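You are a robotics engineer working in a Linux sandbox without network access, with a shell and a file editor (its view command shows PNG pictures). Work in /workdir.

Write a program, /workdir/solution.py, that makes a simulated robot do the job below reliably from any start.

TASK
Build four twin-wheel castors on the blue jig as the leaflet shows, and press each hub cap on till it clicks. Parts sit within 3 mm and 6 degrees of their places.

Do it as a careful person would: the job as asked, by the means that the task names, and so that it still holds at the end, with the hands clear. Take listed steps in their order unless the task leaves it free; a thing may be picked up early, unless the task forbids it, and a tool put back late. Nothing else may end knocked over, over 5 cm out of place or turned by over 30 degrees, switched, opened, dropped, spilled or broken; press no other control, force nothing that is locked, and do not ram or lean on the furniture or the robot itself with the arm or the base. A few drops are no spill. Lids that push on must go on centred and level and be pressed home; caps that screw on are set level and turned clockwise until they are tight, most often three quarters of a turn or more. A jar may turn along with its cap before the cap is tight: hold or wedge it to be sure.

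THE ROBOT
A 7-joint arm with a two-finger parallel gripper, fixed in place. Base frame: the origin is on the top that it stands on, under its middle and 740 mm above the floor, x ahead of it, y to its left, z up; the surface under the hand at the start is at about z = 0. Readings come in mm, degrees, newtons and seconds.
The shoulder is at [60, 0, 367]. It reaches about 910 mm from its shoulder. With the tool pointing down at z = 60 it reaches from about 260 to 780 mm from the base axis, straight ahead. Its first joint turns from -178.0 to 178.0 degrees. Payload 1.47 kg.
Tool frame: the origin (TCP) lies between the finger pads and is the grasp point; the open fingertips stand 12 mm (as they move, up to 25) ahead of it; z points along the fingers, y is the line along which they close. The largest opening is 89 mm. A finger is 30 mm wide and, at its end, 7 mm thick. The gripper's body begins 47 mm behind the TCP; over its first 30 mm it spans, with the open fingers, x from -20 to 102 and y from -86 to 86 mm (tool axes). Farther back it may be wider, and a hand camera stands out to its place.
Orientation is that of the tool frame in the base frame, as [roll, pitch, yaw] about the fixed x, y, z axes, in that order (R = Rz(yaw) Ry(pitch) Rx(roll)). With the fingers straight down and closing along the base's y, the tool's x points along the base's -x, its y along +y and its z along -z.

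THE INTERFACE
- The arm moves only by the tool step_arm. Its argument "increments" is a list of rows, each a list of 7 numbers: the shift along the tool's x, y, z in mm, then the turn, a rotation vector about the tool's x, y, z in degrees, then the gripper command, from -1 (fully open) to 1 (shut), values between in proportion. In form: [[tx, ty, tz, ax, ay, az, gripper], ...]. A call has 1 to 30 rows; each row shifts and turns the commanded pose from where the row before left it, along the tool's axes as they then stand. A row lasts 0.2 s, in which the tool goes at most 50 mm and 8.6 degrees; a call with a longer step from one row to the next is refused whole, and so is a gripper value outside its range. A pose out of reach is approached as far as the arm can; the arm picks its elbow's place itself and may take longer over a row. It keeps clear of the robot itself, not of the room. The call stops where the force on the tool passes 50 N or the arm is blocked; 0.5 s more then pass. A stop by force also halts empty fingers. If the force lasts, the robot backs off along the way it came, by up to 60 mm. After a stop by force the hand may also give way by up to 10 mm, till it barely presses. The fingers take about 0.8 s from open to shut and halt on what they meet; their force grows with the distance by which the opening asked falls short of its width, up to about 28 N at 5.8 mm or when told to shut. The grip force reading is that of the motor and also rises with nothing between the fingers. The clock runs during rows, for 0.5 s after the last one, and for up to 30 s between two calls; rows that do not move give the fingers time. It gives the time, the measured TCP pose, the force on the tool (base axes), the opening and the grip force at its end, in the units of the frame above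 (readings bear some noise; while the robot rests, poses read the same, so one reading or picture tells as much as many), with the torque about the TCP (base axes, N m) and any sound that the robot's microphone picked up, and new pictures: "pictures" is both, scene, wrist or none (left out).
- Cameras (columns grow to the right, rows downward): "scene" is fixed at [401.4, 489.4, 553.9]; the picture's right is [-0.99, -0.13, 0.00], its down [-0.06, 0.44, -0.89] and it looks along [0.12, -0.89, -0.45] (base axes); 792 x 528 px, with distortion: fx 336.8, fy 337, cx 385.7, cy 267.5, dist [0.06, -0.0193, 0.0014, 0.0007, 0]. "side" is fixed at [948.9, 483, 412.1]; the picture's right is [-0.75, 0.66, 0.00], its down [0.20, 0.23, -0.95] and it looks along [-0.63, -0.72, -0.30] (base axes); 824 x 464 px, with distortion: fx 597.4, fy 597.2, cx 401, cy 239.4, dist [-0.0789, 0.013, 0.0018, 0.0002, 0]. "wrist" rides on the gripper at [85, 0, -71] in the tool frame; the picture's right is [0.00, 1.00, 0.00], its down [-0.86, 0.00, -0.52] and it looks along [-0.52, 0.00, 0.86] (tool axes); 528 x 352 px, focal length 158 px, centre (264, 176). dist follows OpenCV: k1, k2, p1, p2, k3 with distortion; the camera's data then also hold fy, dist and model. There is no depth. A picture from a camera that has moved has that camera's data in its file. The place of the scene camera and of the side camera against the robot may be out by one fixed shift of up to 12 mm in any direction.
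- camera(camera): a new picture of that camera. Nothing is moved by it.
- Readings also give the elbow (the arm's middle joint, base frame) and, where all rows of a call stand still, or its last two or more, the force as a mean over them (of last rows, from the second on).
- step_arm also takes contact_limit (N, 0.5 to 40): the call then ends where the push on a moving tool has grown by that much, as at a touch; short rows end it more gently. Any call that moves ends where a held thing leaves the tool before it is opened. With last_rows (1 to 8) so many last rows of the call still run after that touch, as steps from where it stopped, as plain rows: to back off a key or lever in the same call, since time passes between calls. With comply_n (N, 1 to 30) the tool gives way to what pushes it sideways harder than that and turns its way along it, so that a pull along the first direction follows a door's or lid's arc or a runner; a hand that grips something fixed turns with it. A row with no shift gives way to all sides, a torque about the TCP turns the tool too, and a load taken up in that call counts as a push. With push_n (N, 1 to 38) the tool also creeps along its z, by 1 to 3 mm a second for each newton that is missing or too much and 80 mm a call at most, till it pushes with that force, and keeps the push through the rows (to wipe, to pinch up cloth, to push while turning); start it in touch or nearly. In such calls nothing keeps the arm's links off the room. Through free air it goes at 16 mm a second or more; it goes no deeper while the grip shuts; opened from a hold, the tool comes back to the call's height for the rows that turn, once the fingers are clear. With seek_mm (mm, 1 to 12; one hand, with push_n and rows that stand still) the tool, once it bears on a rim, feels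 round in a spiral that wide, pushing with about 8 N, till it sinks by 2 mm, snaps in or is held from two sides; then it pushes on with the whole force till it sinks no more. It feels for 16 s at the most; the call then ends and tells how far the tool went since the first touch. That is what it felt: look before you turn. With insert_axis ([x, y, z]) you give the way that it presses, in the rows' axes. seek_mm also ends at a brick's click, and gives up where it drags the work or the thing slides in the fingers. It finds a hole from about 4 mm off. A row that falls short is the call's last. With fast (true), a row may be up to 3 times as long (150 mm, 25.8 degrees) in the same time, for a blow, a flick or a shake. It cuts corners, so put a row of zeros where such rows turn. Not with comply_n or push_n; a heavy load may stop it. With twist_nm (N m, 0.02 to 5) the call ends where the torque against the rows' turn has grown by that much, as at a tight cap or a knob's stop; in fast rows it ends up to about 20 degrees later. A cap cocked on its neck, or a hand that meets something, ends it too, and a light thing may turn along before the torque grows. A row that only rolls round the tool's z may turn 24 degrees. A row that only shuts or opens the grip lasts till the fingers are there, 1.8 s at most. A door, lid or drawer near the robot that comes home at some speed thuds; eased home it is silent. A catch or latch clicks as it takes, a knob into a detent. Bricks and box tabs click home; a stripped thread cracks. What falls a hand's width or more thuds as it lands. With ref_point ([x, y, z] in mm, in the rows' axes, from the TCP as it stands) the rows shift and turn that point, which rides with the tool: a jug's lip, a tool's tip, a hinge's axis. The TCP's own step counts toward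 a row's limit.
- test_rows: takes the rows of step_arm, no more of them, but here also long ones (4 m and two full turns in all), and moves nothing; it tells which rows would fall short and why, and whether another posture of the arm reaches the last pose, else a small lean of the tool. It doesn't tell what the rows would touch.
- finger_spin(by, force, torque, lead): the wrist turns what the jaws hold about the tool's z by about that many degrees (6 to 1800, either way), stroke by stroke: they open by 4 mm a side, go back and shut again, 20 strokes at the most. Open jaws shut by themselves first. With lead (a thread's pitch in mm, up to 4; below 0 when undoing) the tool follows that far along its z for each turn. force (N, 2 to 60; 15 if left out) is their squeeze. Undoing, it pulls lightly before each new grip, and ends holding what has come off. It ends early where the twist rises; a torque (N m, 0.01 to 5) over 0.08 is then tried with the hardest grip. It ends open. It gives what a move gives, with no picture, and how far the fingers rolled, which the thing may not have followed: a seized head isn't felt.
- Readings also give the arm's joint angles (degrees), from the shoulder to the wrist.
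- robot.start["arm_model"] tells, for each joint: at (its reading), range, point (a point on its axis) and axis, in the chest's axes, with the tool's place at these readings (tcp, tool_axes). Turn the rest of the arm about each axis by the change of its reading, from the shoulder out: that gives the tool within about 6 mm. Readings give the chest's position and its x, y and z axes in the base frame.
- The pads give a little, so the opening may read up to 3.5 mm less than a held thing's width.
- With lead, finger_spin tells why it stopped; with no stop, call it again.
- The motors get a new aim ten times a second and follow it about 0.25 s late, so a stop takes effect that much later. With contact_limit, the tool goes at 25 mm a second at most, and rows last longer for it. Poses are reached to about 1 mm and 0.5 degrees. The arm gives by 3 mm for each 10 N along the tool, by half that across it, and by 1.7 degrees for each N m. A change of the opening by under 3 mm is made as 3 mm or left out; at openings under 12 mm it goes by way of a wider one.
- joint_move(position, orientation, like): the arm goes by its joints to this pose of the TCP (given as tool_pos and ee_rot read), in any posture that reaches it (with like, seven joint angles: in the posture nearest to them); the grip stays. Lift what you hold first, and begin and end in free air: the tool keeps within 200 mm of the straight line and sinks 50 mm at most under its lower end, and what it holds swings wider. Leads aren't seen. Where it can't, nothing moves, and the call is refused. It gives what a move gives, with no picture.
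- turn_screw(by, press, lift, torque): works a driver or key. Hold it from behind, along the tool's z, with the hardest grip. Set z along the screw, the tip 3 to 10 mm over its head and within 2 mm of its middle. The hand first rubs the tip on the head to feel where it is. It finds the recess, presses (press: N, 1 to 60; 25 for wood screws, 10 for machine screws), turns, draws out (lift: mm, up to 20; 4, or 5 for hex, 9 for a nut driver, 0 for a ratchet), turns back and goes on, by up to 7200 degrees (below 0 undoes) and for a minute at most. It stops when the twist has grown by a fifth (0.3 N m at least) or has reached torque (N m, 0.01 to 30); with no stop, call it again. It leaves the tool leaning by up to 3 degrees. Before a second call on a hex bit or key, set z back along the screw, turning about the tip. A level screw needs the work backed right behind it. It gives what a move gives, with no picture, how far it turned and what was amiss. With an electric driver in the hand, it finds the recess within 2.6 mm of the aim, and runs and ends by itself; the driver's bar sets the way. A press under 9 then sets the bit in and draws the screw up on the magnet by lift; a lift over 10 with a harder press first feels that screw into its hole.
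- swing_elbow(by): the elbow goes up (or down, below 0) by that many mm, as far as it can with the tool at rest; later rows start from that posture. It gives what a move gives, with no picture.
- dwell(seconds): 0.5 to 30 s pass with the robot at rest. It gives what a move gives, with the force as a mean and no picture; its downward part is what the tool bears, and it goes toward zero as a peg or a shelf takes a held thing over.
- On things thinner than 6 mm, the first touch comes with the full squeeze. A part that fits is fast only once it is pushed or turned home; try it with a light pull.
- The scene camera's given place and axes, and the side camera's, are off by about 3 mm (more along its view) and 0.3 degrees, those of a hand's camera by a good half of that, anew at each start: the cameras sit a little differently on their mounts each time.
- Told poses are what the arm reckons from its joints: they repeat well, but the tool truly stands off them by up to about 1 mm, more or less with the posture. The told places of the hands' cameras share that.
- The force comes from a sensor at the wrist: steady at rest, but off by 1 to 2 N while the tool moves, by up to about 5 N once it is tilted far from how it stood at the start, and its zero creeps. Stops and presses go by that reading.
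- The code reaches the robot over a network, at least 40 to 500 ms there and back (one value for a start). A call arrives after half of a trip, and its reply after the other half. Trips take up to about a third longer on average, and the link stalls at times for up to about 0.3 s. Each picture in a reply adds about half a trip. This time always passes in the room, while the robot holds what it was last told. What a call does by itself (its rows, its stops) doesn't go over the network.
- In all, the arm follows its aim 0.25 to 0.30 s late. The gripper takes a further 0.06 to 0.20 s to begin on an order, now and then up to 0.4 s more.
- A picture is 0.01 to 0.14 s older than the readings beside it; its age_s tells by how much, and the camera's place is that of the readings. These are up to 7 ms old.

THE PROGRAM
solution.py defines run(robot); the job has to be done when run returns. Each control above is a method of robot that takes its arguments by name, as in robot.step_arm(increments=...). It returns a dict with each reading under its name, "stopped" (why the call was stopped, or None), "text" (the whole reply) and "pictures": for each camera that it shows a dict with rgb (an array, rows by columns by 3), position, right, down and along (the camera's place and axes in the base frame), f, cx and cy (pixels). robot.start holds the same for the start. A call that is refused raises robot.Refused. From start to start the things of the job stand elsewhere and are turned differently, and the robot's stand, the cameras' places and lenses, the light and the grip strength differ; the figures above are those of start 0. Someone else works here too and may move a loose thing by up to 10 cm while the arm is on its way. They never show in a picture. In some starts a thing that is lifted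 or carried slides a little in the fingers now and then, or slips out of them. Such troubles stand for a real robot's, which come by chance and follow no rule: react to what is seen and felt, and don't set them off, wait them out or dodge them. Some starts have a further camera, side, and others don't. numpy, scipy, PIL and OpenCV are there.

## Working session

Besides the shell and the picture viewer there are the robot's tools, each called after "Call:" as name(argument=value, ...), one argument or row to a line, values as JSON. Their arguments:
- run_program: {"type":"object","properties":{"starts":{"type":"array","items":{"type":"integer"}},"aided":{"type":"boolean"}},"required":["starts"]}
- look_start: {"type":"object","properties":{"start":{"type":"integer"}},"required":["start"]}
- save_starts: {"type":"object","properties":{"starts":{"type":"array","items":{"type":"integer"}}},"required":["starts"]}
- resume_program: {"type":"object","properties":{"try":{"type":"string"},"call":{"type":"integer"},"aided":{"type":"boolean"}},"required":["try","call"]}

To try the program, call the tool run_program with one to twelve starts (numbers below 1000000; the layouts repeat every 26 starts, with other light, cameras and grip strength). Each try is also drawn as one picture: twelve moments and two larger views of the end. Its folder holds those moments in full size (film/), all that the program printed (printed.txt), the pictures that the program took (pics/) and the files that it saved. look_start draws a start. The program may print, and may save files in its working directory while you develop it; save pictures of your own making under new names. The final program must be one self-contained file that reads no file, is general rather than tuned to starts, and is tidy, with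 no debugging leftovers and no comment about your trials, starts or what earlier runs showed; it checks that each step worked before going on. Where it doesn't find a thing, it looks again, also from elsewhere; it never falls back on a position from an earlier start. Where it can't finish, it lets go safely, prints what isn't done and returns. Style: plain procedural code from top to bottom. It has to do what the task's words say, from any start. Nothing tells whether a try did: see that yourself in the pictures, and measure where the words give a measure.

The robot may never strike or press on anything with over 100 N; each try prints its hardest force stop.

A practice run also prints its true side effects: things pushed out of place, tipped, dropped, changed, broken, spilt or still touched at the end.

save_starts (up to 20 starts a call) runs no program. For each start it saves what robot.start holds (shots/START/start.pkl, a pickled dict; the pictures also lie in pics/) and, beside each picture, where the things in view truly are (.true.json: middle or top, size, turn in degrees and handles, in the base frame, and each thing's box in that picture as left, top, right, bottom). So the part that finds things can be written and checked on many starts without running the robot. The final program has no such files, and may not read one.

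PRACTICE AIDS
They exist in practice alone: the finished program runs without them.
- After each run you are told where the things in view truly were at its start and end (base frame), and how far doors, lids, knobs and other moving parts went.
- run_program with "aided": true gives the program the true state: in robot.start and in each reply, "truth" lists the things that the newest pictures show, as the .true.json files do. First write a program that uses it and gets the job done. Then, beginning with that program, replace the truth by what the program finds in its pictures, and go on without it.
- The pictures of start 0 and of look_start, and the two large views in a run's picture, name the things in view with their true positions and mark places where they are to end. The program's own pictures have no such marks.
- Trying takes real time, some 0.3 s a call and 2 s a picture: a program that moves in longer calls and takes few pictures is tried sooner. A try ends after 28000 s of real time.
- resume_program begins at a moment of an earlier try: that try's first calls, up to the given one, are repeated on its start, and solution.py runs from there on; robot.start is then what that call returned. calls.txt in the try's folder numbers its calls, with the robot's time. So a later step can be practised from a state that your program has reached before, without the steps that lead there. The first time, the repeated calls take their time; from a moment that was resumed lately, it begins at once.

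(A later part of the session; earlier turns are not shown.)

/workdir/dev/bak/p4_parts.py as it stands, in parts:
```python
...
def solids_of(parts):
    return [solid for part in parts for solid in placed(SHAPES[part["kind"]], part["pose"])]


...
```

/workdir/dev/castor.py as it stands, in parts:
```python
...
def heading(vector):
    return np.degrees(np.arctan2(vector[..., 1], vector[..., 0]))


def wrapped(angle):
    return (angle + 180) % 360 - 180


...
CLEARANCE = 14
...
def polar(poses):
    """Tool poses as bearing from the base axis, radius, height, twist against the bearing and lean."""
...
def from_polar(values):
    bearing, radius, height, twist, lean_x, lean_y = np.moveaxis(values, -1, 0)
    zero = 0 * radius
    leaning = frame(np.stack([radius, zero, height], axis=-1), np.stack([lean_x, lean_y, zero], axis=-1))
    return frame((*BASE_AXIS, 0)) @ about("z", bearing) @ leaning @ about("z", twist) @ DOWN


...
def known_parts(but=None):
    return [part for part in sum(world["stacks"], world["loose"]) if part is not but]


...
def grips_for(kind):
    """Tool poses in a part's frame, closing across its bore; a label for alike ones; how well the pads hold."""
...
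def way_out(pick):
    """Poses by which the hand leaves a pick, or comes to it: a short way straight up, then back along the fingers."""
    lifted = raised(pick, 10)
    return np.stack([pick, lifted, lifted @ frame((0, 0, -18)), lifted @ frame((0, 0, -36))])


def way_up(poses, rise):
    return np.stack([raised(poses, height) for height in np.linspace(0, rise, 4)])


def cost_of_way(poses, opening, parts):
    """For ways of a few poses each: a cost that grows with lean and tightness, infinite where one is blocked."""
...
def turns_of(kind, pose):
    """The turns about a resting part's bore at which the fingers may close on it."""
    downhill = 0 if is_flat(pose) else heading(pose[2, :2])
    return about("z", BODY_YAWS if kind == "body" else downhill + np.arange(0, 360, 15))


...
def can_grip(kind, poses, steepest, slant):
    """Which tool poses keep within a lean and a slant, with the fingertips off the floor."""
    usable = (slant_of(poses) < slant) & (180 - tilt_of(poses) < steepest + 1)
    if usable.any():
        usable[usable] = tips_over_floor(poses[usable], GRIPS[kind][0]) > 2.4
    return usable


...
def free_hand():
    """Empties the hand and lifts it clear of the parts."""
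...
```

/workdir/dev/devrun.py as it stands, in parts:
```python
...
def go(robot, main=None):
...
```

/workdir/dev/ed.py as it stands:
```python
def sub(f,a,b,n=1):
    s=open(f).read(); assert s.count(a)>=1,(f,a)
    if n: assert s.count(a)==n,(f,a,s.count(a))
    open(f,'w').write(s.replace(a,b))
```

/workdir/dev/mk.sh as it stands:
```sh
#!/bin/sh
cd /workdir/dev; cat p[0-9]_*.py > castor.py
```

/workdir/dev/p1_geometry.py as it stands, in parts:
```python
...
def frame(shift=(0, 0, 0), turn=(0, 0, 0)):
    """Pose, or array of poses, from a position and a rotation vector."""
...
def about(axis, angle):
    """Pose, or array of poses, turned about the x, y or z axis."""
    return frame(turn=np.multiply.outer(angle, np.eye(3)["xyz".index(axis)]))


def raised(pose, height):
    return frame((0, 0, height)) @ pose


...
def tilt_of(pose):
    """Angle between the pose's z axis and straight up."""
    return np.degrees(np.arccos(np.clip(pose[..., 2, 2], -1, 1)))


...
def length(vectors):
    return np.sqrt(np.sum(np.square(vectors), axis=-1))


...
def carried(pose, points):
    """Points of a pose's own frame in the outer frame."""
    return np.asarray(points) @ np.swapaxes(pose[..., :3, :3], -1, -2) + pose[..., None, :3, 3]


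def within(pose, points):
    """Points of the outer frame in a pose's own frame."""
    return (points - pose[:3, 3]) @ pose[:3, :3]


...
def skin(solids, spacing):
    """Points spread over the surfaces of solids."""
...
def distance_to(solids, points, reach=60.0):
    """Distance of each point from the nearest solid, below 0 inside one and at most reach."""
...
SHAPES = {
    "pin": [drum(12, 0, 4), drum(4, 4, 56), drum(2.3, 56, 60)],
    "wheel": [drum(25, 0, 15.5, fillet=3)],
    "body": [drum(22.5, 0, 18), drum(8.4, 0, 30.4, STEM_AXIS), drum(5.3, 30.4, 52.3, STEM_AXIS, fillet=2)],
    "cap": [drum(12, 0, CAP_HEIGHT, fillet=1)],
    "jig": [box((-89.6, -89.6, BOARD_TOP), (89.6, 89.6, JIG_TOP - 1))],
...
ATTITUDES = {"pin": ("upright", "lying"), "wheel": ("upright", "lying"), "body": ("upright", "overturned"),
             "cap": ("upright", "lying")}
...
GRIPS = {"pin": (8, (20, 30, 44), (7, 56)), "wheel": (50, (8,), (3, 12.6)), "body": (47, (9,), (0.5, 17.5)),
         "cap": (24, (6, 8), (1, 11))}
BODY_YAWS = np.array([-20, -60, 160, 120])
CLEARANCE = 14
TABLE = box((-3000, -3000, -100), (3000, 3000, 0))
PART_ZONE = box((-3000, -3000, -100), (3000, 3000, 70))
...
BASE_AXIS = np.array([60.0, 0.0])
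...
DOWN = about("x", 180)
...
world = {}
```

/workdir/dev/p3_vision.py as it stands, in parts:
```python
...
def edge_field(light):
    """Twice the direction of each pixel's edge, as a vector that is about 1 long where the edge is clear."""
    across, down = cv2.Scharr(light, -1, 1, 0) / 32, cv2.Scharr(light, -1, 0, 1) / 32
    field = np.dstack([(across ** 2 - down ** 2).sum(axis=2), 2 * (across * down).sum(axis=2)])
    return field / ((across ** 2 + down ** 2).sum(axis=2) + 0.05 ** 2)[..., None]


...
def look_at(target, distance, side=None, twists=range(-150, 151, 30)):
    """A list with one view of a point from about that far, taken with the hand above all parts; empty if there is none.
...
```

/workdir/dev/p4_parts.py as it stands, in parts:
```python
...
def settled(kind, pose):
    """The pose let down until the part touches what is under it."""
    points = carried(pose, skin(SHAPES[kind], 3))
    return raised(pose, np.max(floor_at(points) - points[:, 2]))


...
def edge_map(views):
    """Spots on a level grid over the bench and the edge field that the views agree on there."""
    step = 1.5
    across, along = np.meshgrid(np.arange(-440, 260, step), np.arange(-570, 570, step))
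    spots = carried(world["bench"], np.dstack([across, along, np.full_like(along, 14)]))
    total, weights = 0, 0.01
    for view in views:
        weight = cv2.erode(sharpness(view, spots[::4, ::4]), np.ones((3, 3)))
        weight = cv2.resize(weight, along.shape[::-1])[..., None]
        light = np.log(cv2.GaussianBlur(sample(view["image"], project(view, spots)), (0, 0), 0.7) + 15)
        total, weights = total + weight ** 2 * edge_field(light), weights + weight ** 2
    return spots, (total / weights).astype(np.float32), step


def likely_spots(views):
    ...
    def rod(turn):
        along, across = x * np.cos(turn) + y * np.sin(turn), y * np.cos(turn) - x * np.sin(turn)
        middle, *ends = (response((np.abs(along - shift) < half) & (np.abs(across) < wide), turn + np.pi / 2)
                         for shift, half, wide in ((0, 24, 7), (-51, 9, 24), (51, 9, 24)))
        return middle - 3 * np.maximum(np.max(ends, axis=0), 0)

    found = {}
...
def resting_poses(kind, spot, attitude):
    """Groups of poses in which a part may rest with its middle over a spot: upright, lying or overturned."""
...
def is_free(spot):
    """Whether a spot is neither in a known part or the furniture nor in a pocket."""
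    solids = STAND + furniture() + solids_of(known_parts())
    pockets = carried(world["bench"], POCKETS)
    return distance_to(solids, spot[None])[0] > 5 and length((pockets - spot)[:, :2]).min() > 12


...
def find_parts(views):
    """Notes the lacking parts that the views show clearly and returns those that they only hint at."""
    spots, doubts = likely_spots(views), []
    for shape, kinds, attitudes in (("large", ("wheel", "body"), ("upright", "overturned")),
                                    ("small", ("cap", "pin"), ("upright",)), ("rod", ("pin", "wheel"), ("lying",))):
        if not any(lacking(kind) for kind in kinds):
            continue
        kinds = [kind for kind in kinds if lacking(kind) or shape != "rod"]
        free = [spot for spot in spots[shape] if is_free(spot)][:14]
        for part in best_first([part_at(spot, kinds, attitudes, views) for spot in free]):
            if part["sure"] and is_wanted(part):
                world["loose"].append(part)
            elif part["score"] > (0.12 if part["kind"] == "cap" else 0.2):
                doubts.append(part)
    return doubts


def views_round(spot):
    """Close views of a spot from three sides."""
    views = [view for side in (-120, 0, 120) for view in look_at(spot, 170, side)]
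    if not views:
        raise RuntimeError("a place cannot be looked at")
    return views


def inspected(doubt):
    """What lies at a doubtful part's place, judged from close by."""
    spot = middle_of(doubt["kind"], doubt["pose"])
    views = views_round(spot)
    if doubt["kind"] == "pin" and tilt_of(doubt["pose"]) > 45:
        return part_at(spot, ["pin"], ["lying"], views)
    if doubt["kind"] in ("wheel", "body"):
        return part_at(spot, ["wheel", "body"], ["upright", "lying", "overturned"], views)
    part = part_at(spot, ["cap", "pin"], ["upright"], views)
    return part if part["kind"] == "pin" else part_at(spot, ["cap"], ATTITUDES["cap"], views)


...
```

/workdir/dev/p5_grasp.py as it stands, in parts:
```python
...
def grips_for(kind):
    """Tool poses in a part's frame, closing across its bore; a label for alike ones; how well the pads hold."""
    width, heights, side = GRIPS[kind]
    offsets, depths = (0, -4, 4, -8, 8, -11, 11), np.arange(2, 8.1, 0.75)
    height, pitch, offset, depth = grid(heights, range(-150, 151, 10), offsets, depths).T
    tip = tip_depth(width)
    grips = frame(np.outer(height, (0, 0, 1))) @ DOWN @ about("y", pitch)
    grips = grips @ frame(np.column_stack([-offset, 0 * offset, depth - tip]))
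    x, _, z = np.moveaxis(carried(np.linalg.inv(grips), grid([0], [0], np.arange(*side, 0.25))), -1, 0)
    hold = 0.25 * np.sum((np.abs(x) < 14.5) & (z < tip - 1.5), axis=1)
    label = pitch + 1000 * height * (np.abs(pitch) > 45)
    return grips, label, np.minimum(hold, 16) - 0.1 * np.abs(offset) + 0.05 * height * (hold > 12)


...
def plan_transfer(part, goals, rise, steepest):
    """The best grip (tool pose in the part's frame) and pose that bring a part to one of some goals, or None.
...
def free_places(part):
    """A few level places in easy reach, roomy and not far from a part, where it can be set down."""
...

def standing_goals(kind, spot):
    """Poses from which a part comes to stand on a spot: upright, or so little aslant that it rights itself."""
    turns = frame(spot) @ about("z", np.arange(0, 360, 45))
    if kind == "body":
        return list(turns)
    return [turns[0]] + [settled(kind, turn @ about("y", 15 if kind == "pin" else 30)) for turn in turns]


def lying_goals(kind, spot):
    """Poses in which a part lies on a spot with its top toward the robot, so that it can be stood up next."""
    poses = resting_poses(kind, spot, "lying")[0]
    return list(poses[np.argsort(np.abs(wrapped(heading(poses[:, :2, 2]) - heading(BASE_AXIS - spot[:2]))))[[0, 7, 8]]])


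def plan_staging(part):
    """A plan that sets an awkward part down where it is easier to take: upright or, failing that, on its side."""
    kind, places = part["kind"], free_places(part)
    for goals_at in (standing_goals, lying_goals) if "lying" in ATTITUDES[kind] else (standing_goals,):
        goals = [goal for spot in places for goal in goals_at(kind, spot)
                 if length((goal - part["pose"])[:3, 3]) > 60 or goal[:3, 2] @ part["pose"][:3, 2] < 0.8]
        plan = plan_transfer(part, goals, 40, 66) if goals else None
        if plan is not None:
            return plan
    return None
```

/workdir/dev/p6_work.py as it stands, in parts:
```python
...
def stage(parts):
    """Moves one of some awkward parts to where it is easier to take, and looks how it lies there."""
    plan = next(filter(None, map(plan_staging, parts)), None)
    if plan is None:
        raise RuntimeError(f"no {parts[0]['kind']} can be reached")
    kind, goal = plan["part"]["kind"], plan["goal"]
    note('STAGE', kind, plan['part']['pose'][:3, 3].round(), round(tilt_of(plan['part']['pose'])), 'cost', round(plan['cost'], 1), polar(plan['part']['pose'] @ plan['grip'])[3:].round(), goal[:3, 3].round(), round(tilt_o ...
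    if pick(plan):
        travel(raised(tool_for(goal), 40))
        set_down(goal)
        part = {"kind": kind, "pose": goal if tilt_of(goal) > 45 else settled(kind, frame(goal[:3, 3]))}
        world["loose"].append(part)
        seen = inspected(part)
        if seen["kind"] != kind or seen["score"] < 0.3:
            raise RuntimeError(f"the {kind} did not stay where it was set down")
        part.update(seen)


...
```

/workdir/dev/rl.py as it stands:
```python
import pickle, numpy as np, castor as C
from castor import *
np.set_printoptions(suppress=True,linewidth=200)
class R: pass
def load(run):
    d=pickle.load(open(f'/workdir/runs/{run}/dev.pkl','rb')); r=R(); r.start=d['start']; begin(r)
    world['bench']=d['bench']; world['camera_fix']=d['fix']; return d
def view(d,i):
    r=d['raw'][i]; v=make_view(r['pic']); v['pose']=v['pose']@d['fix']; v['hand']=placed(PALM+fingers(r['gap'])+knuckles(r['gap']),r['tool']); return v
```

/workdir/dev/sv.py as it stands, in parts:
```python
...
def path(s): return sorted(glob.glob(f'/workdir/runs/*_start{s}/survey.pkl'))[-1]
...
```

```bash
cd /workdir/dev && mkdir -p bak/c6 && cp p[0-9]_*.py bak/c6/ && cat ed.py && cat > /tmp/e1.py <<'EOF'
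import sys; sys.path.insert(0,'/workdir/dev')
from ed import sub
sub('p4_parts.py','''    """Spots on a level grid over the bench and the edge field that the views agree on there."""''',
'''    """Spots on a level grid over the bench, with the edge field and the warmth of colour that the views agree on."""''')
sub('p4_parts.py','''        total, weights = total + weight ** 2 * edge_field(light), weights + weight ** 2
''','''        layers = np.dstack([edge_field(light), light[..., 0] - light[..., 2]])
        total, weights = total + weight ** 2 * layers, weights + weight ** 2
''')
sub('p4_parts.py','''        return middle - 3 * np.maximum(np.max(ends, axis=0), 0)
''','''        strips = [(np.abs(along) < 26) & (np.abs(across - shift) < 3) for shift in (0, -11, 11)]
        core, *flanks = (cv2.filter2D(field[..., 2], -1, strip / strip.sum()) for strip in strips)
        ridge = np.abs(core - np.clip(core, np.min(flanks, axis=0), np.max(flanks, axis=0)))
        return np.maximum(middle - 3 * np.maximum(np.max(ends, axis=0), 0), 0) + 3 * ridge
''')
sub('p4_parts.py','''        free = [spot for spot in spots[shape] if is_free(spot)][:14]
''','''        free = [spot for spot in spots[shape] if is_free(spot)][:7 if shape == "rod" else 14]
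''')
sub('p4_parts.py','''def views_round(spot):
    """Close views of a spot from three sides."""
    views = [view for side in (-120, 0, 120) for view in look_at(spot, 170, side)]
    if not views:
''','''def views_round(spot, needed=True):
    """Close views of a spot from three sides."""
    views = [view for side in (-120, 0, 120) for view in look_at(spot, 170, side)]
    if needed and not views:
''')
sub('p4_parts.py','''    views = views_round(spot)
    if doubt["kind"] == "pin" and''','''    views = views_round(spot, needed=False)
    if not views:
        return dict(doubt, score=0)
    if doubt["kind"] == "pin" and''')
sub('p1_geometry.py','"cap": (24, (6, 8), (1, 11))','"cap": (24, (4, 6, 8), (1, 11))')
sub('p5_grasp.py','(0, -4, 4, -8, 8, -11, 11)','(0, -4, 4, -8, 8, -11, 11, -13, 13)')
s=open('p5_grasp.py').read()
s=s[:s.index('def standing_goals')]+'''def standing_goals(kind, spot):
    """Poses from which a part comes to stand on a spot: upright, or aslant on its rim or stem so that it tips there."""
    turns, square = frame(spot) @ about("z", np.arange(0, 360, 45)), about("z", -BODY_YAWS[0])
    pivot = frame((carried(square, skin(SHAPES[kind], 3))[:, 0].max(), 0, 0))
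    aslant = turns @ pivot @ about("y", TIPPING_FROM[kind]) @ np.linalg.inv(pivot) @ square
    return list(turns if kind == "body" else turns[:1]) + [settled(kind, pose) for pose in aslant]


def lying_goals(kind, spot):
    """Poses on or just over a spot in which a part lies with its top toward the robot, to be stood up next."""
    if "lying" not in ATTITUDES[kind]:
        return []
    poses = resting_poses(kind, spot, "lying")[0]
    poses = poses[np.argsort(poses[:, :2, 2] @ (spot[:2] - BASE_AXIS))[[0, 7, 8]]]
    return [raised(pose, drop) for pose in poses for drop in ((0, 4, 8) if kind == "cap" else (0,))]


def overturned_goals(kind, spot):
    """Poses in which a part stays overturned on a spot, with its stem away from the robot, to be turned over next."""
    poses = resting_poses(kind, spot, "overturned")[0]
    return list(poses[np.argsort(poses[:, :2, 0] @ (BASE_AXIS - spot[:2]))[:2]])


def plan_staging(part):
    """A plan that sets an awkward part down where it is easier to take: upright if it can, else as near to it."""
    kind, pose, places = part["kind"], part["pose"], free_places(part)
    for goals_at in [standing_goals, lying_goals] + [overturned_goals] * bool(tilt_of(pose) > 135):
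        goals = [goal for spot in places for goal in goals_at(kind, spot)
                 if length((goal - pose)[:3, 3]) > 60 or goal[:3, 2] @ pose[:3, 2] < 0.8]
        plan = plan_transfer(part, goals, 40, 66) if goals else None
        if plan is not None:
            return dict(plan, spot=min(places, key=lambda spot: length(spot - plan["goal"][:3, 3])))
    return None
'''
open('p5_grasp.py','w').write(s)
sub('p1_geometry.py','''BODY_YAWS = np.array([-20, -60, 160, 120])
''','''BODY_YAWS = np.array([-20, -60, 160, 120])
TIPPING_FROM = {"pin": 15, "wheel": 30, "body": 70, "cap": 30}
''')
sub('p6_work.py','''    """Moves one of some awkward parts to where it is easier to take, and looks how it lies there."""
    plan = next(filter(None, map(plan_staging, parts)), None)
''','''    """Moves one of some awkward parts, or a part that is in their way, to a free place and looks how it lies there."""
    others = [part for part in world["loose"] if part["kind"] != parts[0]["kind"]]
    gaps = [distance_to(solids_of(parts), skin(solids_of([other]), 6), 90.0).min() for other in others]
    neighbours = [others[index] for index in np.argsort(gaps) if gaps[index] < 60]
    plan = next(filter(None, map(plan_staging, parts + neighbours)), None)
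''')
sub('p6_work.py','''goal if tilt_of(goal) > 45 else settled(kind, frame(goal[:3, 3]))}''','''settled(kind, goal) if tilt_of(goal) > 80 else frame(plan["spot"])}''')
EOF
python /tmp/e1.py && ./mk.sh && cat > t_stuck3.py <<'EOF'
from rl import *
import time
def P(t): return polar(t)[3:].round().astype(int).tolist()
for run,kind in (('027_start29','body'),('027_start37','pin'),('027_start38','cap'),('027_start42','cap')):
    d=load(run); n,loose=[s for s in d['stocks'] if any(p['kind']==kind and tilt_of(p['pose'])>45 for p in s[1])][-1]
    world['loose']=[p for p in loose if p['kind']!=kind or tilt_of(p['pose'])>45]; world['stacks']=d['stacks']; world['aim']=from_polar(np.array([0,400,300,0,0,0.]))
    for it in range(4):
        t0=time.time()
        parts=[p for p in world['loose'] if p['kind']==kind]
        if tilt_of(parts[0]['pose'])<25: print(run,'upright'); break
        others = [part for part in world["loose"] if part["kind"] != parts[0]["kind"]]
        gaps = [distance_to(solids_of(parts), skin(solids_of([other]), 6), 90.0).min() for other in others]
        neighbours = [others[index] for index in np.argsort(gaps) if gaps[index] < 60]
        plan = next(filter(None, map(plan_staging, parts + neighbours)), None)
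        if plan is None: print(run,'NONE',np.round(sorted(gaps)[:3])); break
        p=plan['part']; g=plan['goal']
        print(run,p['kind'],within(world['bench'],p['pose'][:3,3]).round(),f"t{tilt_of(p['pose']):.0f}",P(p['pose']@plan['grip']),'->',within(world['bench'],g[:3,3]).round(),f"t{tilt_of(g):.0f}",P(g@plan['grip']),'drop',round((g-settled(p['kind'],g))[2,3],1),f"cost {plan['cost']:.0f} {time.time()-t0:.1f}s",np.round(sorted(gaps)[:3]))
        p['pose']=settled(p['kind'],g) if tilt_of(g)>80 else frame(plan['spot'])
EOF
OMP_NUM_THREADS=1 python t_stuck3.py
```

```text
def sub(f,a,b,n=1):
    s=open(f).read(); assert s.count(a)>=1,(f,a)
    if n: assert s.count(a)==n,(f,a,s.count(a))
    open(f,'w').write(s.replace(a,b))
027_start29 body [-25. 144.  27.] t180 [-54, 24, 18] -> [ 60. 200.  27.] t180 [52, -24, 18] drop -0.0 cost 43 0.6s [88. 90. 90.]
027_start29 body [ 60. 200.  27.] t180 [12, 6, -29] -> [-40. 180.  27.] t180 [2, 1, -30] drop -0.0 cost 42 0.6s [83. 90. 90.]
027_start29 body [-40. 180.  27.] t180 [2, 1, -30] -> [ 60. 200.  27.] t180 [12, 6, -29] drop -0.0 cost 42 0.6s [29. 82. 90.]
027_start29 body [ 60. 200.  27.] t180 [12, 6, -29] -> [-40. 180.  27.] t180 [2, 1, -30] drop -0.0 cost 42 0.6s [83. 90. 90.]
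027_start37 wheel [-15. 155.   9.] t0 [-35, 0, 0] -> [-240.  220.   -0.] t0 [0, 0, 0] drop 0.0 cost 19 2.6s [14. 38. 82.]
027_start37 pin [-60. 110.  22.] t99 [17, -12, 37] -> [-240.   80.    3.] t15 [-1, 0, -45] drop -0.0 cost 72 1.2s [38. 82. 90.]
027_start37 upright
027_start38 cap [ 65. 175.  21.] t180 [-82, -59, -8] -> [-281.  226.   20.] t90 [1, -1, 30] drop 8.0 cost 77 0.7s []
027_start38 cap [-281.  226.   12.] t90 [1, 0, -10] -> [-80. 258.  15.] t30 [18, -15, 48] drop -0.0 cost 49 2.4s []
027_start38 upright
027_start42 cap [  23. -286.   21.] t180 [-5, 2, 30] -> [-200.  120.   12.] t180 [-5, 2, 30] drop 0.3 cost 53 3.0s []
027_start42 cap [-200.  120.   12.] t180 [-81, -59, -9] -> [-280.  206.   20.] t90 [0, 0, 30] drop 8.1 cost 77 0.8s []
027_start42 cap [-280.  206.   12.] t90 [0, 0, -10] -> [-79. 199.  15.] t30 [66, -46, 21] drop 0.0 cost 50 3.3s []
027_start42 upright
```

```bash
cd /workdir/dev && cat > t_stuck4.py <<'EOF'
from rl import *
def P(t): return polar(t)[3:].round().astype(int).tolist()
d=load('027_start29'); kind='body'
n,loose=[s for s in d['stocks'] if any(p['kind']==kind and tilt_of(p['pose'])>45 for p in s[1])][-1]
world['loose']=[p for p in loose if p['kind']!=kind or tilt_of(p['pose'])>45]; world['stacks']=d['stacks']; world['aim']=from_polar(np.array([0,400,300,0,0,0.]))
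part=[p for p in world['loose'] if p['kind']==kind][0]
print(d['bench'][:3,3],heading(d['bench'][:2,0]))
places=free_places(part); print(within(d['bench'],np.array(places)).round())
grips,label,hold=grips_for(kind); turns=turns_of(kind,part['pose']); op=47+CLEARANCE
for spot in places:
  for pose in overturned_goals(kind,spot):
    part['pose']=pose; picks=pose@turns[:,None]@grips; poss=can_grip(kind,picks,72,21)&(hold>=3.3)
    o={}
    for r in (0,2):
        for v in np.unique(label):
            ch=poss[r]&(label==v)
            if ch.any():
                c=np.argmax(hold*ch); o[(r,int(v%1000 if v%1000<500 else v%1000-1000))]=float(cost_of_way(way_out(picks[r,c][None]),op,known_parts())[0])
    print(within(d['bench'],spot).round(),round(heading(pose[:2,0])-heading(spot[:2]-BASE_AXIS)),[k for k,v in o.items() if v<np.inf and abs(k[1])<140],'of',[k[1] for k in o if k[0]==0])
for spot in places:
    o=set()
    for g in standing_goals(kind,spot)[8:]:
        for r in (0,2):
            pl=g@turns[r]@grips; ok=can_grip(kind,pl,66,11.5)
            for v in np.unique(label):
                ch=ok&(label==v); pv=int(v%1000 if v%1000<500 else v%1000-1000)
                if ch.any() and abs(pv)>100:
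                    c=np.argmax(hold*ch)
                    if cost_of_way(way_up(pl[c][None],40),op,known_parts(part))[0]<np.inf: o.add((r,pv))
    print(within(d['bench'],spot).round(),sorted(o))
EOF
OMP_NUM_THREADS=1 python t_stuck4.py
```

```text
[279.8888271  169.26254116   0.00000001] -0.19690136262628685
[[  60.  200.    9.]
 [-280.  280.    0.]
 [-260.  180.    0.]
 [-240.  380.    0.]
 [ -40.  180.    9.]]
[ 60. 200.   9.] -8 [(2, -130)] of [-150, -140, -130, -120, -110, 110, 120, 130, 140, 150]
[ 60. 200.   9.] 37 [(0, -130), (0, -120), (2, -130)] of [-150, -140, -130, -120, -110, 110, 120, 130, 140, 150]
[-280.  280.    0.] -7 [] of [-150, -140, -130, -120, -110, 110, 120, 130, 140, 150]
[-280.  280.    0.] 38 [(2, -130)] of [-150, -140, -130, -120, -110, 110, 120, 130, 140, 150]
[-260.  180.    0.] -6 [] of [-150, -140, -130, -120, -110, 110, 120, 130, 140, 150]
[-260.  180.    0.] 39 [] of [-150, -140, -130, -120, -110, 110, 120, 130, 140, 150]
[-240.  380.    0.] -2 [] of [-150, -140, -130, -120, -110, 110, 120, 130, 140, 150]
[-240.  380.    0.] 43 [(0, -130), (2, -130), (2, -120)] of [-150, -140, -130, -120, -110, 110, 120, 130, 140, 150]
[-40. 180.   9.] -18 [] of [-150, -140, -130, -120, -110, 110, 120, 130, 140, 150]
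[-40. 180.   9.] 27 [(0, -130)] of [-150, -140, -130, -120, -110, 110, 120, 130, 140, 150]
[ 60. 200.   9.] [(0, 110), (0, 120), (0, 130), (2, -130), (2, -120), (2, -110)]
[-280.  280.    0.] [(0, 110), (0, 120), (0, 130), (2, -130), (2, -120), (2, -110)]
[-260.  180.    0.] [(0, 110), (0, 120), (2, -130), (2, -120), (2, -110)]
[-240.  380.    0.] [(0, 110), (0, 120), (0, 130), (2, -130), (2, -120), (2, -110)]
[-40. 180.   9.] [(0, 110), (0, 120), (0, 130), (2, -130), (2, -120), (2, -110)]
```

```bash
cd /workdir/dev && cat > t_stuck4.py <<'EOF'
from rl import *
def P(t): return polar(t)[3:].round().astype(int).tolist()
d=load('027_start29'); kind='body'
n,loose=[s for s in d['stocks'] if any(p['kind']==kind and tilt_of(p['pose'])>45 for p in s[1])][-1]
world['loose']=[p for p in loose if p['kind']!=kind or tilt_of(p['pose'])>45]; world['stacks']=d['stacks']; world['aim']=from_polar(np.array([0,400,300,0,0,0.]))
part=[p for p in world['loose'] if p['kind']==kind][0]
places=free_places(part)
for spot in places:
  o=[]
  for pose in resting_poses(kind,spot,'overturned')[0]:
    part['pose']=pose
    pl=plan_transfer(part,[g for s in places for g in standing_goals(kind,s)],40,66)
    o.append((int(wrapped(heading(pose[:2,0])-heading(spot[:2]-BASE_AXIS))),pl and (round(pl['cost']),P(pose@pl['grip']),P(pl['goal']@pl['grip']))))
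  print(within(d['bench'],spot).round(),round(length(spot[:2]-BASE_AXIS)),*[x for x in sorted(o) if x[1]])
EOF
OMP_NUM_THREADS=1 python t_stuck4.py
```

```text
[ 60. 200.   9.] 464 (-142, (82, [-124, -50, 33], [-7, 6, 50]))
[-280.  280.    0.] 454 (82, (81, [104, 58, 14], [-7, 6, 50]))
[-260.  180.    0.] 352
[-240.  380.    0.] 550 (43, (79, [64, 54, -26], [-7, 6, 50])) (88, (81, [109, 57, 20], [-7, 6, 50]))
[-40. 180.   9.] 393 (-62, (82, [137, -34, -36], [-2, -2, -60])) (72, (80, [94, 60, 4], [-7, 6, 50])) (117, (82, [138, 40, 45], [-7, 6, 50]))
```

```bash
cd /workdir/dev && for t in 74 78; do echo tilt $t; sed "s/^places=free_places/TIPPING_FROM['body']=$t; places=free_places/" t_stuck4.py > /tmp/t4.py; PYTHONPATH=. OMP_NUM_THREADS=1 python /tmp/t4.py | sed 's/, \[[^]]*\], \[[^]]*\])/)/g' ; done
```

```text
tilt 74
tilt 78Traceback (most recent call last):
  File "/tmp/t4.py", line 1, in <module>
    from rl import *
  File "/workdir/dev/rl.py", line 1, in <module>
    import pickle, numpy as np, castor as C
  File "/workdir/dev/castor.py", line 9, in <module>
    import cv2
ModuleNotFoundError: No module named 'cv2'
Traceback (most recent call last):
  File "/tmp/t4.py", line 1, in <module>
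    from rl import *
  File "/workdir/dev/rl.py", line 1, in <module>
    import pickle, numpy as np, castor as C
  File "/workdir/dev/castor.py", line 9, in <module>
    import cv2
ModuleNotFoundError: No module named 'cv2'
```

```bash
cd /workdir/dev && for t in 74 78; do echo tilt $t; sed "s/^places=free_places/TIPPING_FROM['body']=$t; places=free_places/" t_stuck4.py > t_tmp.py; OMP_NUM_THREADS=1 python t_tmp.py | sed 's/, \[[^]]*\], \[[^]]*\])/)/g' ; done
```

```text
tilt 74
[ 60. 200.   9.] 464 (-142, (77)) (-97, (76)) (-52, (81)) (-7, (75)) (37, (75)) (172, (77))
[-280.  280.    0.] 454 (-52, (81)) (37, (75)) (82, (77)) (127, (77)) (172, (77))
[-260.  180.    0.] 352 (38, (80)) (128, (77)) (173, (77))
[-240.  380.    0.] 550 (-136, (78)) (-91, (79)) (-46, (75)) (-1, (82)) (43, (76)) (88, (77))
[-40. 180.   9.] 393 (-152, (78)) (-107, (76)) (-62, (79)) (72, (77)) (117, (77)) (162, (77))
tilt 78
[ 60. 200.   9.] 464 (-142, (74)) (-97, (73)) (-52, (77)) (-7, (71)) (37, (72)) (172, (73))
[-280.  280.    0.] 454 (-52, (77)) (37, (72)) (82, (74)) (127, (73)) (172, (73))
[-260.  180.    0.] 352 (38, (76)) (128, (73)) (173, (73))
[-240.  380.    0.] 550 (-136, (74)) (-91, (75)) (-46, (72)) (-1, (78)) (43, (72)) (88, (74))
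[-40. 180.   9.] 393 (-152, (75)) (-107, (73)) (-62, (75)) (72, (73)) (117, (73)) (162, (73))
```

```bash
cd /workdir/dev && cat > /tmp/e2.py <<'EOF'
import sys; sys.path.insert(0,'/workdir/dev')
from ed import sub
sub('p1_geometry.py','"body": 70, "cap": 30}','"body": 74, "cap": 30}')
sub('p5_grasp.py','''    """Poses in which a part stays overturned on a spot, with its stem away from the robot, to be turned over next."""
    poses = resting_poses(kind, spot, "overturned")[0]
    return list(poses[np.argsort(poses[:, :2, 0] @ (BASE_AXIS - spot[:2]))[:2]])
''','''    """Poses in which a part stays overturned on a spot, turned so that the hand has room to come from the side."""
    bearing = heading(spot[:2] - BASE_AXIS)
    return [settled(kind, frame(spot, (0, 0, bearing + turn)) @ DOWN) for turn in (40, 100)]
''')
EOF
python /tmp/e2.py && ./mk.sh && OMP_NUM_THREADS=1 python t_stuck3.py | head -4; head -c 1200 t_dev.py; echo; for p in "027_start29 1206" "027_start38 2757" "027_start42 2099" "027_start37 503"; do set -- $p; grep -n " $2\.[0-9]" ../runs/$1/calls.txt | head -3 | cut -c1-160; done; head -5 ../runs/027_start29/calls.txt | cut -c1-200
```

```text
027_start29 body [-25. 144.  27.] t180 [-95, -50, 4] -> [-260.  139.   52.] t74 [-7, 7, 56] drop -0.0 cost 77 0.3s [88. 90. 90.]
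027_start29 upright
027_start37 wheel [-15. 155.   9.] t0 [-35, 0, 0] -> [-240.  220.   -0.] t0 [0, 0, 0] drop 0.0 cost 19 2.6s [14. 38. 82.]
027_start37 pin [-60. 110.  22.] t99 [17, -12, 37] -> [-240.   80.    3.] t15 [-1, 0, -45] drop -0.0 cost 72 1.1s [38. 82. 90.]
import data
from castor import *
data.setup(22)
rng=np.random.default_rng(0); W=[]
for i in range(150):
    a,b=[from_polar(np.array([rng.uniform(-90,90),rng.uniform(180,680),rng.uniform(110,180),rng.uniform(-140,140),rng.uniform(-20,20),rng.uniform(-20,20)])) for _ in (0,1)]
    fine=arc(a,b,2.0,1.0)
    if not postures(fine[::10])[1].all(): continue
    way=np.concatenate([[a],arc(a,b,150.,60.)]); J=postures(way)[0]
    P=arm_at(np.concatenate([np.linspace(J[k],J[k+1],7) for k in range(len(J)-1)]))[0]
    d=P[:,None,:3,3]-fine[None,:,:3,3]; k=length(d).argmin(1); e=d[np.arange(len(P)),k]
    W.append((length(e).max(),e[:,2].min()))
print(np.percentile(W,[0,10,50,90,100],axis=0).round(1))

864:864 1206.9 s step_arm
1657:1657 2757.8 s step_arm
1435:1435 2099.6 s step_arm
1436:1436 2099.7 s camera
321:321 503.1 s step_arm
322:322 503.3 s camera
1 1.1 s step_arm
2 2.0 s step_arm
3 4.8 s joint_move
4 6.5 s joint_move
5 8.6 s joint_move
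```

```bash
cd /workdir/dev && cat > resume.py <<'EOF'
import sys, pickle, numpy as np
sys.path.insert(0,'/workdir/dev')
import devrun, castor as C
RUNS={1206:'027_start29',2757:'027_start38',2099:'027_start42',503:'027_start37'}
class Done(Exception): pass
def main(robot):
    run=RUNS[min(RUNS,key=lambda t:abs(t-robot.start['time']))]
    d=pickle.load(open(f'/workdir/runs/{run}/dev.pkl','rb'))
    for k in ('arm_model','chest position'): robot.start.setdefault(k,d['start'][k])
    begin=C.begin
    def b(r):
        begin(r); C.world.update(bench=d['bench'],camera_fix=d['fix'],stacks=d['stacks']); C.world['opening']=r.start['finger_gap']; C.free_hand()
    C.begin=b
    n0=len(sum(d['stacks'],[])); add=C.add_part
    def a(place):
        add(place)
        if len(sum(C.world['stacks'],[]))>n0+MORE.get(run,0): raise Done()
    C.add_part=a
    try: C.run(robot)
    except Done: print('recovered')
MORE={'027_start42':9,'027_start38':9}
def run(robot): devrun.go(robot,main)
EOF
cp resume.py ../solution.py
```

```text
(no output)
```

Call:
resume_program(
  try="027_start29",
  call=864,
  aided=true,
)

```text
start 29: the program ran to its end; ended at 1614 s after 285 calls; force stops 0; side effects: none; picture: runs/028_start29/film.png
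truly, at the start (base frame, mm): axle pin middle [144.0, 501.0, 39.0], turned -24.0 degrees; orange wheel middle [166.0, 313.0, 17.0], turned 150.0 degrees; orange wheel middle [276.0, 325.0, 17.0], turned -36.0 degrees; castor body middle [362.0, 324.0, 18.0], turned -90.0 degrees; axle pin middle [185.0, -155.0, 39.0], turned -90.0 degrees; orange wheel middle [191.0, 29.0, 17.0], turned -144.0 degrees; orange wheel middle [265.0, 15.0, 17.0], turned -90.0 degrees; castor body middle [362.0, 14.0, 18.0], turned -90.0 degrees; axle pin middle [245.0, 522.0, 39.0], turned -145.0 degrees; orange wheel middle [135.0, 430.0, 15.0], turned -7.0 degrees; orange wheel middle [234.0, 449.0, 17.0], turned 145.0 degrees; castor body middle [334.0, 421.0, 18.0], turned -171.0 degrees; axle pin middle [245.0, -155.0, 39.0], turned -90.0 degrees; orange wheel middle [185.0, -67.0, 17.0], turned -90.0 degrees; orange wheel middle [265.0, -67.0, 17.0], turned -90.0 degrees; castor body middle [362.0, -74.0, 18.0], turned -90.0 degrees
truly, at the end (base frame, mm): axle pin middle [234.0, 216.0, 51.0], turned -55.0 degrees; orange wheel middle [326.0, 217.0, 33.0], turned 119.0 degrees; orange wheel middle [233.0, 216.0, 33.0], turned -36.0 degrees; castor body middle [342.0, 217.0, 50.0], turned -89.0 degrees; axle pin middle [325.0, 125.0, 51.0], turned -16.0 degrees; orange wheel middle [235.0, 124.0, 33.0], turned -131.0 degrees; orange wheel middle [325.0, 125.0, 33.0], turned 55.0 degrees; castor body middle [219.0, 125.0, 50.0], turned 90.0 degrees; axle pin middle [326.0, 217.0, 51.0], turned -176.0 degrees; orange wheel middle [135.0, 430.0, 15.0], turned -7.0 degrees; orange wheel middle [234.0, 449.0, 17.0], turned 145.0 degrees; castor body middle [218.0, 217.0,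 50.0], turned 91.0 degrees; axle pin middle [234.0, 124.0, 51.0], turned -25.0 degrees; orange wheel middle [185.0, -67.0, 17.0], turned -90.0 degrees; orange wheel middle [265.0, -67.0, 17.0], turned -90.0 degrees; castor body middle [341.0, 124.0, 50.0], turned -90.0 degrees
Setback: the body did not stay where it was set down.
recovered
stacks [3, 3, 3, 3] cpu 68 views 52 calls 233
```

Call:
resume_program(
  try="027_start37",
  call=321,
  aided=true,
)

```text
start 37: the program ran to its end; ended at 786 s after 171 calls; force stops 0; side effects: none; picture: runs/029_start37/film.png
truly, at the start (base frame, mm): axle pin middle [544.0, 328.0, 39.0], turned 126.0 degrees; orange wheel middle [478.0, 259.0, 17.0], turned 88.0 degrees; orange wheel middle [559.0, 184.0, 17.0], turned -135.0 degrees; castor body middle [627.0, 115.0, 18.0], turned -135.0 degrees; axle pin middle [163.0, -99.0, 39.0], turned -135.0 degrees; orange wheel middle [283.0, 21.0, 17.0], turned -135.0 degrees; orange wheel middle [345.0, -28.0, 17.0], turned 156.0 degrees; castor body middle [407.0, -104.0, 18.0], turned -135.0 degrees; axle pin middle [655.0, 381.0, 39.0], turned -93.0 degrees; orange wheel middle [577.0, 400.0, 13.0], turned -108.0 degrees; orange wheel middle [619.0, 314.0, 17.0], turned 98.0 degrees; castor body middle [659.0, 208.0, 18.0], turned -78.0 degrees; axle pin middle [205.0, -141.0, 39.0], turned -135.0 degrees; orange wheel middle [225.0, -37.0, 17.0], turned -135.0 degrees; orange wheel middle [281.0, -93.0, 17.0], turned -135.0 degrees; castor body middle [327.0, -147.0, 18.0], turned 125.0 degrees
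truly, at the end (base frame, mm): axle pin middle [525.0, 64.0, 51.0], turned -107.0 degrees; orange wheel middle [478.0, 259.0, 17.0], turned 88.0 degrees; orange wheel middle [559.0, 184.0, 17.0], turned -135.0 degrees; castor body middle [627.0, 115.0, 18.0], turned -135.0 degrees; axle pin middle [460.0, -1.0, 51.0], turned -135.0 degrees; orange wheel middle [283.0, 21.0, 17.0], turned -135.0 degrees; orange wheel middle [345.0, -28.0, 17.0], turned 156.0 degrees; castor body middle [407.0, -104.0, 18.0], turned -135.0 degrees; axle pin middle [461.0, 129.0, 51.0], turned -107.0 degrees; orange wheel middle [577.0, 400.0, 13.0], turned -108.0 degrees; orange wheel middle [619.0, 314.0, 17.0], turned 98.0 degrees; castor body middle [659.0, 208.0, 18.0], turned -78.0 degrees; axle pin middle [394.0, 64.0, 51.0], turned -75.0 degrees; orange wheel middle [225.0, -37.0, 17.0], turned -135.0 degrees; orange wheel middle [281.0, -93.0, 17.0], turned -135.0 degrees; castor body middle [327.0, -147.0, 18.0], turned 125.0 degrees
recovered
stacks [1, 1, 1, 1] cpu 56 views 27 calls 144
```

Call:
resume_program(
  try="027_start42",
  call=1435,
  aided=true,
)

```text
start 42: the program ran to its end; ended at 2521 s after 291 calls; force stops 0; side effects: none; picture: runs/030_start42/film.png
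truly, at the start (base frame, mm): axle pin middle [707.0, -316.0, 39.0], turned 75.0 degrees; orange wheel middle [513.0, -10.0, 8.0], turned 20.0 degrees; orange wheel middle [525.0, -265.0, 17.0], turned 180.0 degrees; castor body middle [524.0, -362.0, 18.0], turned -180.0 degrees; axle pin middle [45.0, -185.0, 39.0], turned 180.0 degrees; orange wheel middle [268.0, -125.0, 13.0], turned 47.0 degrees; orange wheel middle [215.0, -265.0, 17.0], turned 180.0 degrees; castor body middle [220.0, -363.0, 18.0], turned 124.0 degrees; axle pin middle [605.0, -210.0, 39.0], turned -39.0 degrees; orange wheel middle [731.0, -125.0, 13.0], turned -59.0 degrees; orange wheel middle [670.0, -231.0, 17.0], turned -102.0 degrees; castor body middle [612.0, -362.0, 18.0], turned -180.0 degrees; axle pin middle [45.0, -245.0, 39.0], turned 180.0 degrees; orange wheel middle [133.0, -185.0, 17.0], turned 180.0 degrees; orange wheel middle [133.0, -265.0, 17.0], turned 180.0 degrees; castor body middle [126.0, -362.0, 18.0], turned -180.0 degrees
truly, at the end (base frame, mm): axle pin middle [417.0, -326.0, 51.0], turned 62.0 degrees; orange wheel middle [417.0, -235.0, 66.0], turned -70.0 degrees; orange wheel middle [417.0, -235.0, 33.0], turned -165.0 degrees; castor body middle [417.0, -219.0, 50.0], turned 1.0 degrees; axle pin middle [325.0, -327.0, 51.0], turned -134.0 degrees; orange wheel middle [417.0, -327.0, 33.0], turned 90.0 degrees; orange wheel middle [324.0, -235.0, 33.0], turned -165.0 degrees; castor body middle [326.0, -218.0, 50.0], turned -1.0 degrees; axle pin middle [417.0, -235.0, 51.0], turned -54.0 degrees; orange wheel middle [417.0, -327.0, 66.0], turned -61.0 degrees; orange wheel middle [325.0, -327.0, 66.0], turned 152.0 degrees; castor body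 middle [416.0, -343.0, 50.0], turned -180.0 degrees; axle pin middle [325.0, -234.0, 51.0], turned -130.0 degrees; orange wheel middle [325.0, -234.0, 66.0], turned -180.0 degrees; orange wheel middle [325.0, -327.0, 33.0], turned -149.0 degrees; castor body middle [325.0, -343.0, 50.0], turned -179.0 degrees
All four castors are built.
stacks [5, 5, 5, 5] cpu 37 views 43 calls 248
```

```bash
cd /workdir/runs; for r in 028_start29 029_start37 030_start42; do echo == $r; grep -v "align\|neighbour" $r/log.txt | cut -c1-190 | head -40; done
```

```text
== 028_start29
1300.3 v14 insp body 0.75 -> body 0.72 tilt 180.0 [-25. 144.  18.]
1320.7 v17 insp cap 0.5 -> cap 0.58 tilt 34.0 [-116.  376.   11.]
1320.7 v17 STOCK lacking [0, 0, 0, 0] fix [1.1 1.9 4. ]
1320.7 v17 STAGE body [255. 313.  27.] 180 cost 76.6 [-95. -50.   4.] [ 21. 309.  52.] 74 [-7.  7. 56.]
1332.5 v18 track body 0.71 [0.1 0.7 0. ] [0.  0.  1.3] | true-est [0.2, -0.1, -0.0]
1339.8 v18 grip body 44.5 27.9 [0.1 0.  0.7]
1352.7 v18 down [ 0.3 -0.4  1.7]
1371.9 v21 insp body 0 -> wheel 0.13 tilt 0.0 [-252.  186.    8.]
1371.9 v21 TROUBLE RuntimeError('the body did not stay where it was set down') 
1402.2 v24 check 3 -> 3 [  0. -34. -14. 149.  71.] [1.  0.2] -0.5 | true-est [-0.8, 0.2, 0.4]
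1422.9 v27 check 3 -> 3 [  0. -26. -12. 157.  45.] [ 0.3 -0.5] 0.3 | true-est [-1.5, 1.2, 0.4]
1444.3 v30 check 3 -> 3 [  0. -15. -19. 181.  44.] [-0.1  0.7] -0.6 | true-est [-0.4, 1.1, 0.4]
1465.9 v33 check 2 -> 2 [  0. -12. 163.  41. -80.] [0.8 0.5] 0.0 | true-est [-1.3, 1.0, 0.8]
1577.0 v48 insp cap 0.47 -> cap 0.57 tilt 35.0 [-116.  376.   12.]
1577.0 v48 STOCK lacking [0, 0, 0, 0] fix [1.1 1.9 4. ]
1577.0 v48 PLAN 3 body [ 42. 359.  -0.] cost 18.7 [-65.   0.  -0.] [81. -0. -0.] 120
1586.2 v49 track body 0.69 [-0.4  0.5  0. ] [-0.  -0.  -0.1] | true-est [0.7, 0.2, 0.0]
1592.8 v49 grip body 45.2 27.6 [-0.1  0.5  0. ]
1601.7 v50 held body [0.48 0.47] [0.1 0.1 0. ] [-0.3  0.1  0.1] [ 0.1  0.5 -1.2] [ 0.1  1.5 -2.4]  | true-est [-1.9, 1.9, 1.0]
1610.4 v50 thread body [ 0.1 -0.3 -0.2] [-0.4 -0.6  0.6] True 
1613.4 v51 check 2 -> 3 [ 0. -5. -7. 61. 27.] [0.3 0.6] 0.1 | true-est [-1.4, 1.5, 0.4]
== 029_start37
 628.9 v14 insp pin 0.53 -> pin 0.52 tilt 99.0 [-61. 140.  17.]
 628.9 v14 STOCK lacking [0, 0, 0, 0] fix [-1.2 -1.   1.5]
 628.9 v14 STAGE pin [496. 185.  22.] 99 cost 34.9 [ 25.   5. -10.] [445. 420.  13.] 99 [-136.   -8.    8.]
 636.9 v15 track pin 0.48 [ 0.5 -0.1  0. ] [-0.  0. -0.] | true-est [2.8, 1.9, -0.0]
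 643.7 v15 met [-0.1  0.3 -2.1]
 646.3 v15 grip pin 8.1 27.9 [ 0.1 -0.1  0.2]
 661.8 v15 down [-0.7  0.2 -0.1]
 681.2 v18 insp pin 0 -> pin 0.52 tilt 99.0 [-242.  223.    8.]
 681.2 v18 STAGE pin [445. 424.  12.] 99 cost 67.0 [ 44.  34. -35.] [430. 404.   3.] 15 [-2.  1. 35.]
 691.4 v19 track pin 0.37 [ 0.2 -0.3  0. ] [0.  0.1 0. ] | true-est [0.8, -0.3, 0.1]
 699.3 v19 grip pin 8.1 27.7 [ 1.1 -0.2  2.9]
 713.3 v19 down [-0.8 -0.3 -0.3]
 738.7 v22 insp pin 0 -> pin 0.51 tilt 0.0 [-261.  220.   30.]
 738.7 v22 PLAN 3 pin [430. 406.   0.] cost 13.5 [-3. -0. -0.] [ 7.  0. -0.] 45
 748.5 v23 track pin 0.38 [-0. -1. -0.] [ 0.  0. -0.] | true-est [0.4, 0.4, -0.0]
 756.0 v23 grip pin 8.1 27.9 [0.1 0.2 0.3]
 762.7 v24 held pin [0.51 0.51] [ 0.8 -0.6 -0. ] [ 1.6 -0.6 -0.5] [ 0.  -0.6  0. ] [ 0.  -1.2 -0. ]  | true-est [-0.3, 0.8, 0.3]
 771.4 v24 feel [-0.7 -0.3  0.3] [ 0.5 -0.1  0.5]
 774.4 v25 held pin [0.55 0.53] [0.2 0.1 0. ] [0.3 0.1 0. ] [ 0.1 -0.3  0. ] [ 0.  -0.5  0. ]  | true-est [0.4, 0.7, 0.9]
 776.9 v25 pocket [ 0.01 -0.84] 0.56
 780.3 v25 tap [-0.39 -0.05  1.2 ] F [-0.1 -0.2 -0.4] c [17. 43. -0.]
 781.8 v25 seated [ 0.21 -0.05 -0.6 ] [ 0.2 -0.2  0.3]
 785.0 v26 check 0 -> 1 [  0.  25. -27. -30. -56.] [-0.  -0.6] 0.0 | true-est [0.0, 0.7, 0.0]
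== 030_start42
2200.5 v14 insp cap 0.71 -> cap 0.63 tilt 180.0 [  23. -286.   15.]
2200.5 v14 STOCK lacking [0, 0, 0, 0] fix [-0.8 -0.5  1.6]
2200.5 v14 STAGE cap [  84. -302.   21.] 180 cost 53.1 [-5.  2. 30.] [491. -79.  12.] 180 [-5.  3. 30.]
2213.5 v15 track cap 0.56 [-0.4  0.7 -0. ] [0. 0. 0.]
2220.5 v15 grip cap 24.4 27.9 [ 0.  -0.1  0.3]
2237.4 v15 down [-0.   0.5  0.3]
2257.6 v18 insp cap 0 -> cap 0.7 tilt 180.0 [-201.  122.    6.]
2257.6 v18 STAGE cap [493. -78.  12.] 180 cost 76.9 [-81. -59.  -9.] [577.   0.  20.] 90 [-0.  0. 30.]
2269.6 v19 track cap 0.7 [ 0.1 -0.7  0. ] [-0. -0. -0.]
2277.5 v19 grip cap 23.2 27.8 [ 0.2 -0.4  0.8]
2291.9 v19 down [-0.5 -0.1 -2.6]
2313.0 v22 insp cap 0 -> cap 0.56 tilt 87.0 [-281.  202.   13.]
2313.0 v22 STAGE cap [579.   1.  13.] 87 cost 43.9 [  0.   0. -17.] [510.   0.   6.] 30 [-0.  0. 40.]
2324.2 v23 track cap 0.49 [ 0.1  0.  -0. ] [-0.1 -0.3  0. ]
2331.4 v23 grip cap 23.6 27.6 [-0.1 -0.2  0.1]
2342.2 v23 down [0.2 0.3 0.2]
2362.9 v26 insp cap 0 -> cap 0.63 tilt 0.0 [-281.  134.    6.]
2362.9 v26 PLAN 3 cap [505.   2.  -0.] cost 28.0 [-0. -0. -0.] [-3.  0. -0.] 0
2370.5 v27 track cap 0.57 [ 0.2 -0.1 -0. ] [-0. -0.  0.]
2377.4 v27 grip cap 23.6 28.0 [0.1 0.  0.2]
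2385.0 v28 held cap [0.26 0.26] [ 0.1 -0.   0. ] [ 0.1 -0.   0. ] [-0.   0.3  0. ] [-0.   0.3  0. ] 
2391.9 v28 feel [ 1.  -0.8 -0.3] [0.1 0.7 0.3]
2394.6 v29 held cap [0.25 0.25] [-0.2 -0.2  0. ] [-0.2 -0.2  0. ] [-0.   0.3 -0. ] [-0.   0.3 -0. ] 
2400.6 v29 thread cap [ 0.4 -0.3  1.6] [ 0.2 -0.5  1.1] True 
2403.7 v30 check 4 -> 5 [  0. -30. -22.  28.  84.] [ 0.6 -0.1] -0.0
2411.3 v30 touch [ 0.6 -0.6  1. ] [-0.1  0.   0.4] lean 0
2419.5 v30 press [ 0.6 -0.6 -0.3] [ -2.    2.3 -12.5] [-1.8  1.2 21.5] snap
```

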